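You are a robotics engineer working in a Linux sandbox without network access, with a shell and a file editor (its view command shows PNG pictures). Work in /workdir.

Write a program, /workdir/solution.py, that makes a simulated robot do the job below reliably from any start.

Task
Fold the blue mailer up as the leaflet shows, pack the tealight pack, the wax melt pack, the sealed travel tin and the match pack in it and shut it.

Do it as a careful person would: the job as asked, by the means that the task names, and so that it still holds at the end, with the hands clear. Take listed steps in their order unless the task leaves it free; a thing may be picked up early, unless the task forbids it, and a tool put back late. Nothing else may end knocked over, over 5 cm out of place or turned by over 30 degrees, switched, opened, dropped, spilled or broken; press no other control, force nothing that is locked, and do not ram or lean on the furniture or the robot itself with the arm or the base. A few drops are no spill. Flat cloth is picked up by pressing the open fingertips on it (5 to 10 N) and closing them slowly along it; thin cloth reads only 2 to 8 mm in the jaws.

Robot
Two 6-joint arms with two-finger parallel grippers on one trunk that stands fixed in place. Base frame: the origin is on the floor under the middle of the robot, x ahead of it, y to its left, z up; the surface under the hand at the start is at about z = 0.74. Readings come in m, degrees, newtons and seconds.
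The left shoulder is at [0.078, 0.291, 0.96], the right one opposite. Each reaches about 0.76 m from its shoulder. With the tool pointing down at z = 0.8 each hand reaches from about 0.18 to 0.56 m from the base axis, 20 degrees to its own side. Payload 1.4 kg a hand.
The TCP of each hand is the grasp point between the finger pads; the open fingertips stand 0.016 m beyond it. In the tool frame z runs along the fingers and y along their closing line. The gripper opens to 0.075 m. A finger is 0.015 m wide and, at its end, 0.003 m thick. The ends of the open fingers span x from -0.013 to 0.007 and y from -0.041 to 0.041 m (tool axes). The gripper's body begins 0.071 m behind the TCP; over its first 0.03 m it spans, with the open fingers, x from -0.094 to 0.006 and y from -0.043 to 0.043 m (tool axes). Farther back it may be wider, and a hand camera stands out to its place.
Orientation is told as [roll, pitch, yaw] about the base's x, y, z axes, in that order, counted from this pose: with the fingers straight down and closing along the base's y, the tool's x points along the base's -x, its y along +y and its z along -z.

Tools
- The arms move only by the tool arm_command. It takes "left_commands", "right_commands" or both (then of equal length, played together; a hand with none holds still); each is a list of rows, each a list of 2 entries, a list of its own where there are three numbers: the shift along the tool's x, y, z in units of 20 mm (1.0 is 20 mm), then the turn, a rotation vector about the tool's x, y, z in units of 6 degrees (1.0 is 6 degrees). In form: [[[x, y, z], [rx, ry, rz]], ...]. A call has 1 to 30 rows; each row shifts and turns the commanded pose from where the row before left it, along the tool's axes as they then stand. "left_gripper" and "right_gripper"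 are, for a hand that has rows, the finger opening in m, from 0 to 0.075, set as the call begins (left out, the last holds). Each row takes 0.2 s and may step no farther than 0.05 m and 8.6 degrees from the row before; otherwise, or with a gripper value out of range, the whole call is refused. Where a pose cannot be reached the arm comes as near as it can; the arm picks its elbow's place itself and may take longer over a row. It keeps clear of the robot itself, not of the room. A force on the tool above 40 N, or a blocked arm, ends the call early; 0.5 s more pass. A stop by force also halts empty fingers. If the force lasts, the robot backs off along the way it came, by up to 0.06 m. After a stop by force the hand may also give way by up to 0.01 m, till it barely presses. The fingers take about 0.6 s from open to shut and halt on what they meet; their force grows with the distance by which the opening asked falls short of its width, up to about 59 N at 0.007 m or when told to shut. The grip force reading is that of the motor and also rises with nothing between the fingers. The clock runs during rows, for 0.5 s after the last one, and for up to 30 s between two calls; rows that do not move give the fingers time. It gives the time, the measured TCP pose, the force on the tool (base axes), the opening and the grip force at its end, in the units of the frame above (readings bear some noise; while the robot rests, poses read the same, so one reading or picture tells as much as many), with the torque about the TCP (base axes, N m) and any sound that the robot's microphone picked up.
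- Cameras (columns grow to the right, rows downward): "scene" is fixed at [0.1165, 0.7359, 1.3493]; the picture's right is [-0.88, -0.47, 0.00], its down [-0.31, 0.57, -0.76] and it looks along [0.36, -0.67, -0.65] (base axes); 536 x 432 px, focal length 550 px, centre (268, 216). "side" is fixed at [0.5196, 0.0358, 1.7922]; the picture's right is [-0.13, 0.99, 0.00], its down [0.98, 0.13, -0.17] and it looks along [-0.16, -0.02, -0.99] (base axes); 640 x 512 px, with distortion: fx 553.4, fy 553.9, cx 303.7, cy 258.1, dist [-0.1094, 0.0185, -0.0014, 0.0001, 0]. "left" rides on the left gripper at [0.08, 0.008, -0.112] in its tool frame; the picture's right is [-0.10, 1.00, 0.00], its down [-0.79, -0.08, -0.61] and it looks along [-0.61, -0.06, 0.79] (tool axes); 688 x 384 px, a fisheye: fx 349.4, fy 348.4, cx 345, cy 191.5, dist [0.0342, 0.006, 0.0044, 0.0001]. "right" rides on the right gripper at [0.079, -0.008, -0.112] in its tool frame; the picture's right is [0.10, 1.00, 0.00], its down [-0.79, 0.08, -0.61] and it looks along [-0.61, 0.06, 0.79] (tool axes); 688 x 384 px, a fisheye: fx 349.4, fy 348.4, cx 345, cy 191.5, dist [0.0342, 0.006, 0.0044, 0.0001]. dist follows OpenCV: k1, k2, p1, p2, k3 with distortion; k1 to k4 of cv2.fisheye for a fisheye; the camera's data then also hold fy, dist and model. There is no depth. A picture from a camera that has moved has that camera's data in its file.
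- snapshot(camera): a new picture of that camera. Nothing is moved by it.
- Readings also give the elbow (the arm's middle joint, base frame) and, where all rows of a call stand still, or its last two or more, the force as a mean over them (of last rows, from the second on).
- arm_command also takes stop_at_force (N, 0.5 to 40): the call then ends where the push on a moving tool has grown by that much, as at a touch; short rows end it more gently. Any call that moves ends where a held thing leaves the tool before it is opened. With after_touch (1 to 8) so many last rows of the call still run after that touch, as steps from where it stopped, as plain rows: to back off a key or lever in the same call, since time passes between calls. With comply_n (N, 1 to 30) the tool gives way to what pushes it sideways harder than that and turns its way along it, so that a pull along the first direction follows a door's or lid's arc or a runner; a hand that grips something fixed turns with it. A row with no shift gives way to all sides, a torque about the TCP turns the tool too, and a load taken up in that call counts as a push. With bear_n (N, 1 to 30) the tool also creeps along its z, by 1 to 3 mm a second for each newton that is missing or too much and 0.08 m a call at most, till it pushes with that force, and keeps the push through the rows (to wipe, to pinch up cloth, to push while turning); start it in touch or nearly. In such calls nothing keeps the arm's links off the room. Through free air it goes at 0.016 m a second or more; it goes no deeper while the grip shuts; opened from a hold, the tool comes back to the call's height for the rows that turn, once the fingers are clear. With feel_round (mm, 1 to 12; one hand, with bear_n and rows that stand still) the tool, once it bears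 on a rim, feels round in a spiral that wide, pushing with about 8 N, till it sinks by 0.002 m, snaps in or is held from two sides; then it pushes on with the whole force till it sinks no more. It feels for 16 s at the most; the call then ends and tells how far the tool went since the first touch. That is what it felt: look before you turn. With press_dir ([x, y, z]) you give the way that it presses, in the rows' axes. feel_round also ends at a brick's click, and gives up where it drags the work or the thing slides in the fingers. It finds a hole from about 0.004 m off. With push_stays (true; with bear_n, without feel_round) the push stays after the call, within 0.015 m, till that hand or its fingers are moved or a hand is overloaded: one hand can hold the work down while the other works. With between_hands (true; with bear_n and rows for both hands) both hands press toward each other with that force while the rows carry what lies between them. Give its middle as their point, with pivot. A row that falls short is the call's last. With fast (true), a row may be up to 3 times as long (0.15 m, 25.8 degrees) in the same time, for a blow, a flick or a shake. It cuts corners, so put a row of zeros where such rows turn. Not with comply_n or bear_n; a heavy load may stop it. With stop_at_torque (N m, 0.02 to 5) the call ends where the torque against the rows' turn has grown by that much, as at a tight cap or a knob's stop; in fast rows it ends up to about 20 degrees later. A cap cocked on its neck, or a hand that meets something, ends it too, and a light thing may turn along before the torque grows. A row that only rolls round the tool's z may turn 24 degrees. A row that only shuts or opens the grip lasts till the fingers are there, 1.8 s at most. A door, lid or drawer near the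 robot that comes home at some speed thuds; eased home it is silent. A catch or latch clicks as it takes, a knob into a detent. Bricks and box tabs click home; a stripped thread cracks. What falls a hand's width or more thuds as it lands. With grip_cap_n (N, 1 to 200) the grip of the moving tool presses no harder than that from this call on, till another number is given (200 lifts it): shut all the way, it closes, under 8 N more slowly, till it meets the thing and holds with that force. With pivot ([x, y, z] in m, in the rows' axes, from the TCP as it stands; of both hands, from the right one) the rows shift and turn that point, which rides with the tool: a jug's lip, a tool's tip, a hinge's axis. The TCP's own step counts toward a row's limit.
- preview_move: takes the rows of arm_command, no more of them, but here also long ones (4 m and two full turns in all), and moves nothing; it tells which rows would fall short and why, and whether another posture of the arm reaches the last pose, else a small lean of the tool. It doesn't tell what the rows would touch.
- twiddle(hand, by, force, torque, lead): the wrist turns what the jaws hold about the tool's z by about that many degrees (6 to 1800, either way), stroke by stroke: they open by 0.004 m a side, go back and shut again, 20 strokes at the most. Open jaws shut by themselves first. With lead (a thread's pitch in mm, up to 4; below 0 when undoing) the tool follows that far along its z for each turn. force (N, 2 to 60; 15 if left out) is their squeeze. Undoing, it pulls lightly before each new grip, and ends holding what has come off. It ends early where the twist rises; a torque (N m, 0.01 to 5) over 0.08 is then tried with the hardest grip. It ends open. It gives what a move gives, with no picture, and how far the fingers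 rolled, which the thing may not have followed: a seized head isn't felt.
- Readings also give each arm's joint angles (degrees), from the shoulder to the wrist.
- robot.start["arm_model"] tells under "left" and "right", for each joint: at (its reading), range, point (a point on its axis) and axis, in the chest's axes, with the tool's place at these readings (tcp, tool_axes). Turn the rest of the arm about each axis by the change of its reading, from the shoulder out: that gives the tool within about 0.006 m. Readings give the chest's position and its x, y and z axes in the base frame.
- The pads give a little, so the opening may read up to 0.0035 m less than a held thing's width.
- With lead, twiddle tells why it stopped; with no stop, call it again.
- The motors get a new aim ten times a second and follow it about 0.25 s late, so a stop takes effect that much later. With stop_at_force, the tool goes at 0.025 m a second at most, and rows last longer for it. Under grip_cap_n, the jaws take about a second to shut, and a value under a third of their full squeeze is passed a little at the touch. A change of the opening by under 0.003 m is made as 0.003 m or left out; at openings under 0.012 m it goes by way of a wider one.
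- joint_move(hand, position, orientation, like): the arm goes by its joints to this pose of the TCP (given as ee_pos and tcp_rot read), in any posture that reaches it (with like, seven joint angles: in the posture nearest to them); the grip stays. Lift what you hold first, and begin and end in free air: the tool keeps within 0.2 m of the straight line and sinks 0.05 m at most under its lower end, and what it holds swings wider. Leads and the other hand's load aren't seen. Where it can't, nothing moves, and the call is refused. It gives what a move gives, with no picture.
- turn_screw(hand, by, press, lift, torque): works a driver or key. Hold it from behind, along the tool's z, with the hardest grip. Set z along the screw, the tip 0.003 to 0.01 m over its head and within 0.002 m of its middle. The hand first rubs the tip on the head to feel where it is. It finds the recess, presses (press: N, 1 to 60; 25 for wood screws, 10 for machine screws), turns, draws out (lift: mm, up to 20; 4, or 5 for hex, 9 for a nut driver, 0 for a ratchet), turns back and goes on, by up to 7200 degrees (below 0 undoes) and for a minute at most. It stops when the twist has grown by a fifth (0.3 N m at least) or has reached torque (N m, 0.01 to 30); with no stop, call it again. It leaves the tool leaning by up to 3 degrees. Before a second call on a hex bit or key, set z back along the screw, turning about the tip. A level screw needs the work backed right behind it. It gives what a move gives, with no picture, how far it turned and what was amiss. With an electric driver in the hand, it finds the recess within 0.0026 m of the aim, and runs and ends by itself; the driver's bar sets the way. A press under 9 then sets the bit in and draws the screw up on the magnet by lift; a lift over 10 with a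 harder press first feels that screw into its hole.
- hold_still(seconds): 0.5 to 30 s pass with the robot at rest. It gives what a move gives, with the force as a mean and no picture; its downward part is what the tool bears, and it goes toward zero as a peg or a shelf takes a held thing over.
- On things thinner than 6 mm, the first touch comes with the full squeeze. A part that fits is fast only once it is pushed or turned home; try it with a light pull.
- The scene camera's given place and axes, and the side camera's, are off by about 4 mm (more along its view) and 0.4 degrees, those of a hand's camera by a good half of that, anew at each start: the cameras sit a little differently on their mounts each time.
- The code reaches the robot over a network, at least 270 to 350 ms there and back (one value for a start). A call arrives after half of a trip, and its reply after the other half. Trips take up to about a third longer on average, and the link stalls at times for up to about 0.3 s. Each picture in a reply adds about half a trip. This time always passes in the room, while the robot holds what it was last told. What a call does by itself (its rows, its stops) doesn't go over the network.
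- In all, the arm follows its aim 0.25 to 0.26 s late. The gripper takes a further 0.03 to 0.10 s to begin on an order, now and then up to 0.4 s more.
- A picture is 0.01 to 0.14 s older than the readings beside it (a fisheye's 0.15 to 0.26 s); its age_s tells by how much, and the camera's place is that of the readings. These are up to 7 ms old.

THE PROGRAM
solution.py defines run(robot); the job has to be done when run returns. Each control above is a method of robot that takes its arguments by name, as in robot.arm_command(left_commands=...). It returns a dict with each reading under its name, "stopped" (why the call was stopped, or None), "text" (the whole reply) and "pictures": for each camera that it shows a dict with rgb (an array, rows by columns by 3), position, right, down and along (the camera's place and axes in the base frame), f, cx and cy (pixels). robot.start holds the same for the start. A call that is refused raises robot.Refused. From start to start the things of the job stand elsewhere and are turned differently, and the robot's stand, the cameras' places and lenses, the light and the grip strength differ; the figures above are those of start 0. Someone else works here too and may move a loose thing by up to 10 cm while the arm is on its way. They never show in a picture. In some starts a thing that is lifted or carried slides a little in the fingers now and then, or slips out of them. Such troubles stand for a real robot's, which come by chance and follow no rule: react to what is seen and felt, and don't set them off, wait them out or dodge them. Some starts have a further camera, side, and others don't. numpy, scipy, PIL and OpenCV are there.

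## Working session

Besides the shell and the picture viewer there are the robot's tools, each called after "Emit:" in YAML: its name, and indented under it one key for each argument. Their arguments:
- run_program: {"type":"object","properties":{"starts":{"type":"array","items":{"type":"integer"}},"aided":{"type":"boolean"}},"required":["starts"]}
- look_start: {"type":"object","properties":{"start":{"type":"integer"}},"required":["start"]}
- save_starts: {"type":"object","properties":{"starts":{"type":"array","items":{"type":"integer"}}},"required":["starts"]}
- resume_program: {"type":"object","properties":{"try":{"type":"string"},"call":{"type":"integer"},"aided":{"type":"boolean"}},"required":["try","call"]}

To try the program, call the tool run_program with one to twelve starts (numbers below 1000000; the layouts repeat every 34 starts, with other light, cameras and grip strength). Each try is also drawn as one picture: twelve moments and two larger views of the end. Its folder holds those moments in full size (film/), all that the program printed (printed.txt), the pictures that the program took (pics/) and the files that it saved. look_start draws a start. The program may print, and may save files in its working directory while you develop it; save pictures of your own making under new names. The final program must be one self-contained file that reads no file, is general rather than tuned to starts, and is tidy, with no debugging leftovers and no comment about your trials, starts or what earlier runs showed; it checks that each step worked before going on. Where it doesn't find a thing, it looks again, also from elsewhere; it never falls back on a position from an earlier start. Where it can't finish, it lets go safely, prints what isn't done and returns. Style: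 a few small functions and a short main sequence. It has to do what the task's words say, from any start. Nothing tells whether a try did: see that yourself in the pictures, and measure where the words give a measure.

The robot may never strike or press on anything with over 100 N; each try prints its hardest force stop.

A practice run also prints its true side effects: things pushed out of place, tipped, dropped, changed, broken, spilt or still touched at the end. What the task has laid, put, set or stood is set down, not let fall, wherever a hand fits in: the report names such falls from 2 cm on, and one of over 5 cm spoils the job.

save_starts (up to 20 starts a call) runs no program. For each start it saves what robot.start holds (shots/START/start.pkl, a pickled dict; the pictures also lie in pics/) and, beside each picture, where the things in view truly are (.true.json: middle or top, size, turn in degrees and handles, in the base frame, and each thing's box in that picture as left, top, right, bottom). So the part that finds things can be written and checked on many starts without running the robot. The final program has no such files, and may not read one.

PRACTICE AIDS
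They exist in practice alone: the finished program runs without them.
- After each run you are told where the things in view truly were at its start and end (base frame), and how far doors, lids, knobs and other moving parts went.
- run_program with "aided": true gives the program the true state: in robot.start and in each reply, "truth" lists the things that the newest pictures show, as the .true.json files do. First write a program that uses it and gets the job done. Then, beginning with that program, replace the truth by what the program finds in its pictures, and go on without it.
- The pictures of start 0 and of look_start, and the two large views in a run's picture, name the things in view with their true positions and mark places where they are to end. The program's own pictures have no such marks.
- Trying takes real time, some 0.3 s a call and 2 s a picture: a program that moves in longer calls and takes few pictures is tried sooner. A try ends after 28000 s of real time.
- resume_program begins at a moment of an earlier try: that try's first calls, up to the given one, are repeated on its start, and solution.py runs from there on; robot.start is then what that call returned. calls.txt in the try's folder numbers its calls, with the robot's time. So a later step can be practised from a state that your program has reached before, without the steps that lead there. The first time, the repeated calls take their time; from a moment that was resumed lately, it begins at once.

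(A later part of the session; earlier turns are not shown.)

View /workdir/view/a.png

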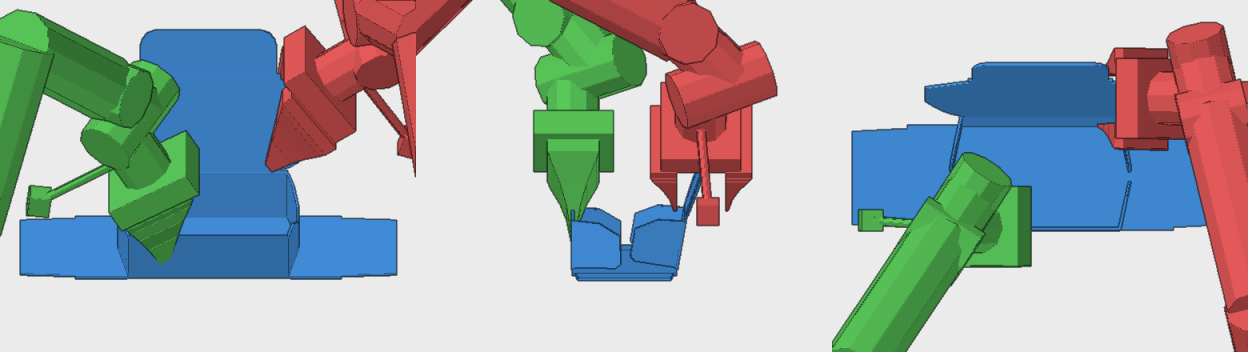

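```bash
cd /workdir; wc -l src/*.py; cat src/base.py src/blank.py
```

```text
   98 src/base.py
   56 src/blank.py
  116 src/dev.py
  198 src/fold.py
  154 src/items.py
   98 src/lid.py
   15 src/main.py
   61 src/pack.py
  239 src/rig.py
  261 src/see.py
  105 src/sides.py
  145 src/turn.py
  105 src/walls.py
 1651 total
import re

import numpy as np
import cv2
from scipy.optimize import least_squares
from scipy.spatial.transform import Rotation as Rot

DOWN = np.diag([-1.0, 1.0, -1.0])


def unit(v):
    v = np.asarray(v, float)
    return v / np.linalg.norm(v)


def turn(axis, degrees):
    return cv2.Rodrigues(unit(axis) * np.radians(degrees))[0]


def pose(p, R=np.eye(3)):
    T = np.eye(4)
    T[:3, :3], T[:3, 3] = R, p
    return T


def apply(T, P):
    return np.asarray(P, float) @ T[:3, :3].T + T[:3, 3]


def rpy(r, p, y):
    return Rot.from_euler('xyz', [r, p, y], degrees=True).as_matrix() @ DOWN


def rotvec(R):
    return Rot.from_matrix(R).as_rotvec()


def blend(A, B, s):
    w = rotvec(A[:3, :3].T @ B[:3, :3])
    return pose(A[:3, 3] + s * (B[:3, 3] - A[:3, 3]), A[:3, :3] @ Rot.from_rotvec(s * w).as_matrix())


def apart(A, B):
    return np.linalg.norm(A[:3, 3] - B[:3, 3]), np.degrees(np.linalg.norm(rotvec(A[:3, :3].T @ B[:3, :3])))


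class Kin:
    def __init__(self, model, chest):
        use = [0, 1, 3, 4, 5, 6]
        self.at = np.radians(np.array(model['at'])[use])
        self.lo, self.hi = np.radians(np.array(model['range'])[use]).T
        self.point = np.array(model['point'])[use] + chest
        self.axis = np.array([unit(a) for a in np.array(model['axis'])[use]])
        R = Rot.from_matrix(np.array(model['tool_axes']).T).as_matrix()
        self.tool = pose(np.array(model['tcp']) + chest, R)
        self.K = [np.cross(np.eye(3), a) for a in self.axis]

    def fk(self, q):
        R, t, pts, axes = np.eye(3), np.zeros(3), [], []
        for K, a, p, d in zip(self.K, self.axis, self.point, q - self.at):
            pts.append(R @ p + t)
            axes.append(R @ a)
            J = np.eye(3) + np.sin(d) * K + (1 - np.cos(d)) * K @ K
            t, R = t + R @ (p - J @ p), R @ J
        return pose(t, R) @ self.tool, np.array(pts), np.array(axes)

    def jac(self, q):
        T, pts, axes = self.fk(q)
        return T, np.vstack([np.cross(axes, T[:3, 3] - pts).T, axes.T])

    def ik(self, T, q=None):
        q = self.at.copy() if q is None else q.copy()
        for _ in range(60):
            F, J = self.jac(q)
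            e = np.r_[T[:3, 3] - F[:3, 3], cv2.Rodrigues(T[:3, :3] @ F[:3, :3].T)[0].ravel()]
            if np.abs(e).max() < 2e-5:
                return q, np.degrees(min((q - self.lo).min(), (self.hi - q).min()))
            d = J.T @ np.linalg.solve(J @ J.T + 1e-4 * np.eye(6), e)
            q = np.clip(q + d * min(1, 0.4 / np.abs(d).max()), self.lo - 0.7, self.hi + 0.7)
        return q, -99.0


def project(p, P):
    d = np.asarray(P, float) - np.asarray(p['position'])
    x, y, z = d @ np.asarray(p['right']), d @ np.asarray(p['down']), d @ np.asarray(p['along'])
    if p.get('model') == 'fisheye':
        r = np.hypot(x, y) + 1e-12
        t, k = np.arctan2(r, z), p['dist']
        t = t * (1 + k[0] * t ** 2 + k[1] * t ** 4 + k[2] * t ** 6 + k[3] * t ** 8)
        u, v = x / r * t, y / r * t
    else:
        u, v = x / z, y / z
        if 'dist' in p:
            k1, k2, p1, p2, k3 = p['dist']
            r2 = u * u + v * v
            g = 1 + k1 * r2 + k2 * r2 ** 2 + k3 * r2 ** 3
            u, v = u * g + 2 * p1 * u * v + p2 * (r2 + 2 * u * u), v * g + p1 * (r2 + 2 * v * v) + 2 * p2 * u * v
    return np.stack([p['cx'] + p['f'] * u, p['cy'] + p.get('fy', p['f']) * v], -1)
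from base import *

TABLE = 0.74
CARD = 0.0025
TIN = 'sealed travel tin'
ITEMS = {'tealight pack': (82, 42, 19), 'wax melt pack': (75, 40, 18), TIN: (50, 50, 21), 'match pack': (56, 36, 17)}


def mirrored(points):
    return points + [(-x, y) for x, y in points[::-1]]


def build_panels():
    """name -> (parent, point on the crease, its axis, outline) in mm, in the flat blank's frame."""
    X, Y = np.array([1.0, 0, 0]), np.array([0, 1.0, 0])
    panels = {
        'base': (None, None, None, mirrored([(93, -59), (93, 59)])),
        'front': ('base', (0, -59), -X, mirrored([(0, -106), (6, -108), (9, -112), (10, -116.5), (90, -116.5), (90, -59)])),
        'back': ('base', (0, 59), X, mirrored([(90, 59), (90, 117)])),
        'lid': ('back', (0, 117), X, mirrored([(82, 117), (82, 231.4)])),
        'tuck': ('lid', (0, 231.4), X, mirrored([(77.5, 231.4), (77.5, 264), (75, 273), (69, 280), (60, 283)])),
    }
    ear = [(90, 62), (140, 62), (145, 66), (145, 98), (121, 112), (90, 115)]
    for side, s in (('L', -1), ('R', 1)):
        parts = {
            'outer': ('base', 93.2, [(93.2, -59.5), (151.2, -59.5), (151.2, 59.5), (93.2, 59.5)]),
            'top': ('outer' + side, 151.2, [(151.2, -55.5), (158, -55.5), (158, 55.5), (151.2, 55.5)]),
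            'inner': ('top' + side, 158, [(158, -55.5), (214, -52.5), (214, 52.5), (158, 55.5)]),
            'fear': ('front', 90, [(x, -y) for x, y in ear[::-1]]),
            'bear': ('back', 90, ear),
            'wing': ('lid', 82, [(82, 120), (92, 122), (103, 129), (113, 139), (122, 152), (131, 168), (131, 207), (82, 225)]),
        }
        for name, (parent, x, outline) in parts.items():
            panels[name + side] = (parent, (s * x, 0), -s * Y, [(s * u, v) for u, v in outline][::s])
    return panels


PANELS = build_panels()


def crease_pose(name, angle):
    _, point, axis, _ = PANELS[name]
    R, p = turn(axis, angle), np.array([*point, CARD * 500]) / 1000
    return pose(p - R @ p, R)


def panel_pose(name, angles):
    parent = PANELS[name][0]
    return panel_pose(parent, angles) @ crease_pose(name, angles[name]) if parent else np.eye(4)


def panel_poses(angles):
    poses = {}
    for name, (parent, *_) in PANELS.items():
        poses[name] = poses[parent] @ crease_pose(name, angles.get(name, 0.0)) if parent else np.eye(4)
    return poses
```

```bash
cd /workdir; cat src/rig.py src/fold.py
```

```text
from see import *

SPRING = np.array([80, 80, 80, 10, 10, 10.0])
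FLEX = np.array([0.31, 0.07, 0.03, 0.04, 0.1, 0.11])
APEX = np.array([[0.007, -0.0385, 0.0133], [0.007, 0.0385, 0.0133]])
HULL = np.array([(x, y, z) for x in (-94, 7) for y in (-45, 45) for z in (-71, -100)] + [(x, y, z) for x in (70, 102) for y in (-20, 20) for z in (-105, -135)]) / 1000
FINGER = np.array([(x, y, z) for z, slant, thick in ((17, -7, 3), (-30, -52, 17), (-75, -94, 32)) for x in (slant, 8) for y in (-1, thick)])
NAME = {'L': 'left', 'R': 'right'}
FOLDS = list(PANELS)[1:]


class Failed(Exception):
    """A step has not worked."""


class Belief:
    """A Gaussian over the arms' and cameras' errors, the mailer's place and its fold angles."""
    ARM = [0.05] * 6 + [0.004] * 3 + [0.008] * 3
    CAMERA = [0.004, 0.004, 0.007] + [0.007] * 3
    PARTS = dict(place=[0.02, 0.02, 0.1], **{name: [0.05] for name in FOLDS},
                 left=ARM, right=ARM, scene=CAMERA, side=CAMERA, jitter=[0.0006] * 3 + [0.002] * 3)
    COARSE = np.array([0.005, 0.005, 0.04] + [3.5] * len(FOLDS) + [0.03] * 42)

    def __init__(self):
        ends = np.cumsum([len(v) for v in self.PARTS.values()])
        self.index = {k: np.arange(e - len(v), e) for (k, v), e in zip(self.PARTS.items(), ends)}
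        self.x = np.zeros(ends[-1])
        self.cov = np.diag(np.concatenate(list(self.PARTS.values())) ** 2)

    def get(self, name, x=None):
        return (self.x if x is None else x)[self.index[name]]

    def reset(self, name, value, spread):
        i = self.index[name]
        self.x[i], self.cov[i], self.cov[:, i] = value, 0, 0
        self.cov[i, i] = np.square(spread)

    def loosen(self, name, spread):
        i = self.index[name]
        self.cov[i, i] += np.square(spread)

    def place(self, x=None):
        return lying(self.get('place', x))

    def angles(self, x=None):
        return {name: float(self.get(name, x)[0]) for name in FOLDS}

    def frames(self, x=None):
        return frames_of(self.place(x), self.angles(x))

    def settle(self, views, free, spread):
        """A coarse fit, by silhouettes, of what is too uncertain for its edges to be found."""
        maps, steps = [card_map(view(self.x)) for _, view in views], np.eye(len(self.x))[free] * spread

        def score(z):
            x = self.x + z @ steps
            frames = self.frames(x)
            return sum(cover(view(x), shown, frames) for (_, view), shown in zip(views, maps)) / 40 - z @ z / 2
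        z = np.zeros(len(free))
        for way in np.eye(len(free)):
            z = max((z + way * v for v in np.linspace(-3, 3, 13)), key=score)
        return self.x + climb(score, z, np.full(len(free), 0.4), 2)[1] @ steps

    def update(self, views, reaches=(14, 8, 4, 2)):
        """Fits the belief to views: (camera, function from the state to the posed picture). Gives the count of matched edge points."""
        self.reset('jitter', 0, self.PARTS['jitter'])
        sigma = np.sqrt(np.diag(self.cov))
        parts = {camera for camera, _ in views} | {'jitter', 'place'} | {f for f in FOLDS if sigma[self.index[f]] > 0.1}
        active = np.sort(np.concatenate([self.index[k] for k in parts]))
        prior = np.linalg.inv(self.cov / np.outer(sigma, sigma))
        alone = sigma / np.sqrt(np.diag(prior))
        free = active[alone[active] > self.COARSE[active]]
        x = self.settle(views, free, alone) if len(free) else self.x.copy()
        for reach in reaches:
            frames = self.frames(x)
            found = [(view, find_edges(view(x), frames, reach)) for _, view in views]
            found = [(view, e) for view, e in found if e]
            if not found:
                return 0

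            def misfit(x):
                frames = self.frames(x)
                return np.concatenate([edge_misfit(view(x), frames, e) for view, e in found])
            r0, x0 = misfit(x), x.copy()
            J = np.zeros((len(r0), len(x)))
            for i in active:
                J[:, i] = (misfit(x + np.eye(len(x))[i] * sigma[i] * 0.01) - r0) * 100
            for scale in np.geomspace(reach / 2, max(0.5, reach / 8), 8):
                r = r0 + J @ ((x - x0) / sigma)
                w = 0.25 / (1 + (r / scale) ** 2) ** 2 / max(1, scale) ** 2
                H = J.T @ (J * w[:, None]) + prior
                x = x - sigma * np.linalg.solve(H, J.T @ (w * r) + prior @ ((x - self.x) / sigma))
        self.x, self.cov = x, np.linalg.inv(H) * np.outer(sigma, sigma)
        return int((abs(misfit(x)) < 1.2).sum())

    def agreement(self, views):
        """The share of the mailer's silhouette that shows blue, less the share that shows the table."""
        pics, frames = [view(self.x) for _, view in views], self.frames()
        maps = [card_map(pic) for pic in pics]
        return sum(cover(p, m, frames) for p, m in zip(pics, maps)) / (sum(cover(p, abs(m), frames) for p, m in zip(pics, maps)) + 1)


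class Hand:
    """One arm: turns true poses and forces into commands, and readings into true poses and forces."""

    def __init__(self, rig, side):
        start = rig.robot.start
        self.rig, self.name = rig, NAME[side]
        self.kin = Kin(start['arm_model'][self.name], np.array(start['chest position']))
        self.cmd = self.read()
        self.mount = np.linalg.inv(self.cmd) @ camera_pose(start['pictures'][self.name])
        self.shift = np.zeros(3)

    def reading(self, key):
        return self.rig.last[self.name + '_' + key]

    def opening(self):
        return self.reading('grip_width') * 1000

    def read(self):
        return pose(self.reading('ee_pos'), rpy(*self.reading('tcp_rot')))

    def solve(self, T):
        q, room = self.kin.ik(T, np.radians(self.reading('joint angles'))[[0, 1, 3, 4, 5, 6]])
        if room < -20 and apart(self.kin.fk(q)[0], T)[0] > 0.004:
            raise Failed('the %s hand cannot reach that far' % self.name)
        return q

    def reaches(self, T):
        """Whether the arm can stand at T, with some room to its joints' ends and to the robot's body."""
        hull = apply(T, HULL)
        return ((hull[:, 0] > 0.175) | (hull[:, 2] > 0.888)).all() and self.kin.ik(T)[1] > 8

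    def bent(self, read):
        q = self.solve(read)
        return q + FLEX * (q - self.solve(self.cmd))

    def corrected(self, q, x=None):
        e = self.rig.belief.get(self.name, x)
        T = self.kin.fk(q + e[:6])[0]
        return pose(T[:3, 3] + e[6:9], cv2.Rodrigues(e[9:])[0] @ T[:3, :3])

    def true(self):
        return self.corrected(self.bent(self.read()))

    def command(self, T, *loads):
        """The command under which the tool stands at T while it exerts the loads: force, point, force, point ..."""
        e = self.rig.belief.get(self.name)
        q = self.solve(pose(T[:3, 3] - e[6:9], cv2.Rodrigues(-e[9:])[0] @ T[:3, :3]))
        wrench = sum((np.r_[force, np.cross(point - T[:3, 3], force)] for force, point in zip(loads[::2], loads[1::2])), np.zeros(6))
        sprung = self.kin.jac(q)[1].T @ wrench / SPRING
        sprung /= max(1, np.degrees(abs(sprung).max()) / 13)
        return self.kin.fk(q - e[:6] + (1 + FLEX) * sprung)[0]

    def push(self):
        """The force that the fingertips exert, from how far the joints are sprung."""
        q = self.solve(self.read())
        T, J = self.kin.jac(q)
        A = J[:3].T + np.cross(J[3:].T, T[:3, :3] @ [0, 0, 0.015])
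        return np.linalg.lstsq(A / SPRING[:, None], self.solve(self.cmd) - q, rcond=None)[0]

    def view(self, pic):
        q = self.bent(camera_pose(pic) @ np.linalg.inv(self.mount))
        belief, mount = self.rig.belief, pose(-self.shift) @ self.mount
        pic = dict(pic, fingers=[project(posed(pic, mount), (FINGER + (0, self.opening() / 2, 0)) * (1, s, 1) / 1000) for s in (-1, 1)])
        return lambda x: posed(pic, self.corrected(q, x) @ twist(belief.get('jitter', x)) @ mount)

    def tip_shift(self, pic):
        """Where the open fingertips stand in the hand camera's picture, as a shift of the tool."""
        pic = posed(pic, self.mount)
        tips = [find_tip(pic, uv) for uv in project(pic, APEX)]
        if any(t is None for t in tips):
            return None
        fit = least_squares(lambda m: (project(pic, APEX + m / 1000) - tips).ravel(), np.zeros(3))
        return fit.x / 1000 if abs(fit.fun).max() < 1.5 else None


class Rig:
    """Both arms and the cameras."""

    def __init__(self, robot):
        self.robot, self.last, self.belief, self.clicks = robot, robot.start, Belief(), 0
        self.hands = {side: Hand(self, side) for side in 'LR'}
        self.fixed = [camera for camera in ('scene', 'side') if camera in robot.start['pictures']]

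    def play(self, ways, grip, options):
        """One call along commanded poses. If card or an item slips from the jaws, it goes on from there."""
        call = dict(options)
        for side, way in ways.items():
            steps = [np.linalg.inv(A) @ B for A, B in zip([self.hands[side].cmd] + way, way)]
            call[NAME[side] + '_commands'] = [[(D[:3, 3] / 0.02).tolist(), (np.degrees(rotvec(D[:3, :3])) / 6).tolist()] for D in steps]
            if side in grip:
                call[NAME[side] + '_gripper'] = grip[side] / 1000
        self.last = self.robot.arm_command(**call)
        stopped = self.last['stopped']
        self.clicks += sum(line.count('click') for line in self.last['text'].split('\n') if line.startswith('heard'))
        for side, way in ways.items():
            self.hands[side].cmd = self.hands[side].read() if stopped else way[-1]
        if stopped and 'left the tool' in stopped:
            row = int(re.search(r'\d+', stopped).group())
            self.send({side: way[row - 1:] for side, way in ways.items()}, grip=grip)
        elif stopped or 'out of reach' in self.last['text']:
            raise Failed(stopped or 'a hand could not get to its place')

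    def send(self, paths, step=0.02, deg=6.0, grip=None, wait=0, **options):
        """Plays the commanded poses of both hands together, in rows of at most step and deg; grip is in mm."""
        grip = grip or {}
        paths = {h: [self.hands[h].cmd] + paths.get(h, []) for h in {*paths, *grip}}
        n = max(2, *map(len, paths.values()))
        paths = {h: p + p[-1:] * (n - len(p)) for h, p in paths.items()}
        ways = {h: [] for h in paths}
        for i in range(1, n):
            gaps = [apart(p[i - 1], p[i]) for p in paths.values()]
            k = max(1, *(int(np.ceil(max(d / step, a / deg) - 1e-6)) for d, a in gaps))
            for h, p in paths.items():
                ways[h] += [blend(p[i - 1], p[i], (j + 1) / k) for j in range(k)]
        ways = {h: w + w[-1:] * wait for h, w in ways.items()}
        for first in range(0, max(map(len, ways.values())), 30):
            self.play({h: way[first:first + 30] for h, way in ways.items()}, grip, options)

    def move(self, **options):
        """Moves the hands (L=, R=) through true poses; a tuple adds the force to push with there."""
        paths = {h: options.pop(h) for h in 'LR' if h in options}
        paths = {h: p if isinstance(p, list) else [p] for h, p in paths.items()}
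        self.send({h: [self.hands[h].command(*(a if isinstance(a, tuple) else (a,))) for a in p] for h, p in paths.items()}, **options)

    def jump(self, side, T):
        """Goes to T by the joints, which also puts an end to any doubt about the commanded pose."""
        hand = self.hands[side]
        angles = Rot.from_matrix(T[:3, :3] @ DOWN).as_euler('xyz', degrees=True)
        self.last = self.robot.joint_move(hand=hand.name, position=T[:3, 3].tolist(), orientation=angles.tolist())
        hand.cmd = hand.read() if self.last['stopped'] else T

    def view(self, camera):
        pic = self.robot.snapshot(camera=camera)['pictures'][camera]
        for hand in self.hands.values():
            if hand.name == camera:
                return camera, hand.view(pic)
        return camera, lambda x: posed(pic, camera_pose(pic) @ twist(self.belief.get(camera, x)))
from rig import *

X, Y, Z = np.eye(3)
SIGN = {'L': -1, 'R': 1}
OTHER = {'L': 'R', 'R': 'L'}
PARK = {'L': pose([0.28, 0.33, 0.93], DOWN), 'R': pose([0.28, -0.33, 0.93], DOWN)}
TIP = np.array([0.001, 0.0, 0.0153])
TRAVEL = dict(step=0.035, deg=8)


def aim(spin=0, out=0, back=0):
    """A hand's axes in the mailer's frame: fingers down and closing along x, camera in front;
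    then spun about z, and its body leant toward +y (back) and +x (out)."""
    return turn(Y, out) @ turn(X, -back) @ turn(Z, spin) @ np.array([[0, -1, 0], [-1, 0, 0], [0, 0, -1.0]])


def raised(T, mm):
    return pose(mm / 1000 * Z) @ T


class Arc:
    """The way of a fingertip that rides at a point of a panel while a crease turns."""

    def __init__(self, job, crease, point, axes, panel=None, pad=0, **bent):
        self.job, self.crease, self.point, self.axes, self.pad = job, crease, point, axes, pad
        self.panel, self.bent = panel or crease, bent

    def at(self, angle):
        return self.job.on_panel(self.panel, self.point, **self.bent, **{self.crease: angle})

    def spoke(self, angle):
        return (self.at(angle) - self.at(angle + 180)) / 2

    def spot(self, angle, across=0.0, along=0.0, shift=(0, 0, 0)):
        force = across * unit(self.spoke(angle + 90)) - along * unit(self.spoke(angle))
        axes = self.axes(angle) if callable(self.axes) else self.axes
        return self.job.spot(self.at(angle) + shift, axes, self.pad, force)

    def felt(self, near):
        """The angle at which the fingertip stands, and how hard it turns the panel."""
        tip, force = self.job.feel(self.job.worker, self.pad)
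        d = tip - self.at(near) + self.spoke(near)
        angle = near + np.degrees(np.arctan2(d @ self.spoke(near + 90), d @ self.spoke(near)))
        return angle, force @ unit(self.spoke(angle + 90))


class Job:
    """Two-handed work in the mailer's frame (mm), which may be mirrored in x."""

    def __init__(self, rig):
        self.rig, self.belief, self.holding, self.braced = rig, rig.belief, None, False
        self.items, self.room, self.latched, self.packed = {}, None, set(), set()
        self.sides('R')

    def sides(self, worker, mirror=None):
        self.worker, self.helper, self.mirror = worker, OTHER[worker], mirror or SIGN[worker]

    def frame(self):
        return self.belief.place() @ np.diag([self.mirror, 1, 1, 1])

    def name(self, panel):
        """The panel's full name; of a pair, the one on the +x side."""
        return panel if panel in PANELS else panel + 'LR'[self.mirror > 0]

    def angle(self, panel):
        return self.belief.angles()[self.name(panel)]

    def expect(self, spread=3.0, **angles):
        for panel, angle in angles.items():
            self.belief.reset(self.name(panel), angle, spread)

    def doubt(self, spread, *panels):
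        for panel in panels:
            self.belief.loosen(self.name(panel), spread)

    def on_panel(self, panel, point, **bent):
        angles = {**self.belief.angles(), **{self.name(k): v for k, v in bent.items()}}
        flip = np.array([self.mirror, 1, 1])
        return flip * apply(panel_pose(self.name(panel), angles), flip * point / 1000) * 1000

    def tip(self, pad):
        """A point of the fingertips in the tool's frame: pad is its offset along the closing line, or (toward the camera, that)."""
        x, y = pad if isinstance(pad, tuple) else (0, pad)
        return TIP + np.array([x, self.mirror * y, 0]) / 1000

    def spot(self, point, axes, pad=0, force=(0, 0, 0)):
        """Pose, force and contact point of a hand whose fingertip is at point."""
        M = self.frame()
        P, R = apply(M, np.divide(point, 1000)), M[:3, :3] @ axes @ np.diag([1, self.mirror, 1])
        return pose(P - R @ self.tip(pad), R), M[:3, :3] @ force, P

    def feel(self, side, pad=0):
        """A fingertip's place and push."""
        hand, back = self.rig.hands[side], np.linalg.inv(self.frame())
        return apply(back @ hand.true(), self.tip(pad)) * 1000, back[:3, :3] @ hand.push()

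    def help(self, spots, grip=None, **options):
        self.rig.move(**{self.helper: spots}, grip=None if grip is None else {self.helper: grip}, **options)

    def work(self, spots, grip=None, **options):
        """Moves the working hand, while a holding hand takes up its push."""
        paths = {self.worker: spots}
        if self.holding:
            T, press, P = self.holding
            if self.braced:
                paths[self.helper] = [(T, press, P, -force, point) for _, force, point in spots]
            else:
                paths[self.helper] = [(T, press - 0.5 * F * (1, 1, 0) - np.linalg.norm([*F[:2], max(F[2], 0)]) * Z, P) for _, F, _ in spots]
        self.rig.move(**paths, grip=None if grip is None else {self.worker: grip}, **options)

    def hold(self, point, axes, press=7, above=70):
        """Pins the mailer to the table with the helping hand's closed fingertips."""
        p = np.array([*point, 4.0])
        self.help([self.spot(p + above * Z, axes)], grip=0, **TRAVEL)
        self.look(moved=0.006)
        self.holding = self.spot(p, axes, force=-press * Z)
        self.help([self.spot(p + 10 * Z, axes), self.spot(p, axes), self.holding], step=0.012)

    def pinch(self, point, axes, above=60):
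        """Takes the upright front wall from above with the helping hand."""
        self.help([self.spot(np.add(point, above * Z), axes)], grip=40, **TRAVEL)
        self.look(moved=0.006)
        self.holding = self.spot(point, axes)
        self.help([self.holding], step=0.015)
        self.help([self.holding], grip=0, wait=3)
        self.expect(front=90)

    def bear(self, press):
        """Presses the pinched mailer down."""
        T, _, P = self.holding
        self.holding = T, -press * Z, P
        self.help([T, self.holding], step=0.012)

    def heel(self, degrees):
        """Lifts the pinched mailer's +x side, about the far end of its other side flap."""
        M, foot, R = self.frame(), -0.2 * X, turn(Y, -degrees)
        self.help([self.holding[0], M @ pose(foot - R @ foot, R) @ np.linalg.inv(M) @ self.holding[0]], step=0.012)

    def let_go(self, above=70, grip=None):
        T, self.holding, self.braced = self.holding[0], None, False
        if grip:
            self.help([T], step=0.012)
            self.help([T], grip=grip, wait=2)
        self.help([T, raised(T, above)], step=0.015)

    def sweep(self, arc, start, end, across, along=0.0, stride=20):
        """Turns a panel along an arc, pushing as hard as it proves to need."""
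        aimed = reached = start
        for _ in range(int((end - start) / stride) + 8):
            goal = min(end, aimed + stride, reached + stride + 5)
            self.work([arc.spot(a, across, along) for a in np.linspace(aimed, goal, 2 + int(abs(goal - aimed) / 15))[1:]], step=0.008)
            aimed = goal
            reached, across = arc.felt(aimed)
            self.expect(**{arc.crease: reached})
            if aimed == end and reached > end - 1.5:
                break
        if reached < end - 12:
            raise Failed('the %s does not fold' % arc.crease)

    def look(self, moved=0.003, cameras=('left', 'right', 'scene')):
        """Corrects the belief by pictures, and seeks farther if the mailer is not where it was thought to be."""
        views = [self.rig.view(camera) for camera in cameras]
        for hand in NAME.values():
            self.belief.loosen(hand, [0] * 6 + [0.001] * 3 + [0.003] * 3)
        belief, fits = self.belief, []
        before = belief.x, belief.cov
        for spread in (moved, 0.035, 0.015):
            belief.x, belief.cov = before[0].copy(), before[1].copy()
            if len(fits) == 2:
                place = find_mailer([view(belief.x) for _, view in views], belief.angles())
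                belief.reset('place', belief.get('place') if place is None else place, 0.001)
            belief.loosen('place', (spread, spread, min(8 * spread, 0.2)))
            matched = belief.update(views)
            fits.append((belief.agreement(views) - 0.03 * len(fits), belief.x, belief.cov))
            if matched > 60 and fits[-1][0] > 0.88:
                break
        agreement, belief.x, belief.cov = max(fits, key=lambda fit: fit[0])
        if agreement < 0.7:
            raise Failed('the mailer does not look as it should')
        return views

    def park(self):
        self.rig.move(**PARK, **TRAVEL)

    def withdraw(self):
        """Lets go of everything, draws both hands back along their fingers and parks them."""
        self.holding, self.braced = None, False
        for side in (self.worker, self.helper):
            hand = self.rig.hands[side]
            T = hand.read()
            back = T @ pose(-0.07 * Z)
            for path, grip in (([T], hand.opening()), ([T], min(75, hand.opening() + 18)), ([back, raised(back, 60)], None)):
                try:
                    self.rig.send({side: path}, grip=grip and {side: grip}, step=0.012, wait=2, grip_cap_n=200)
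                except Failed:
                    pass
        for side in (self.worker, self.helper):
            self.rig.jump(side, PARK[side])
```

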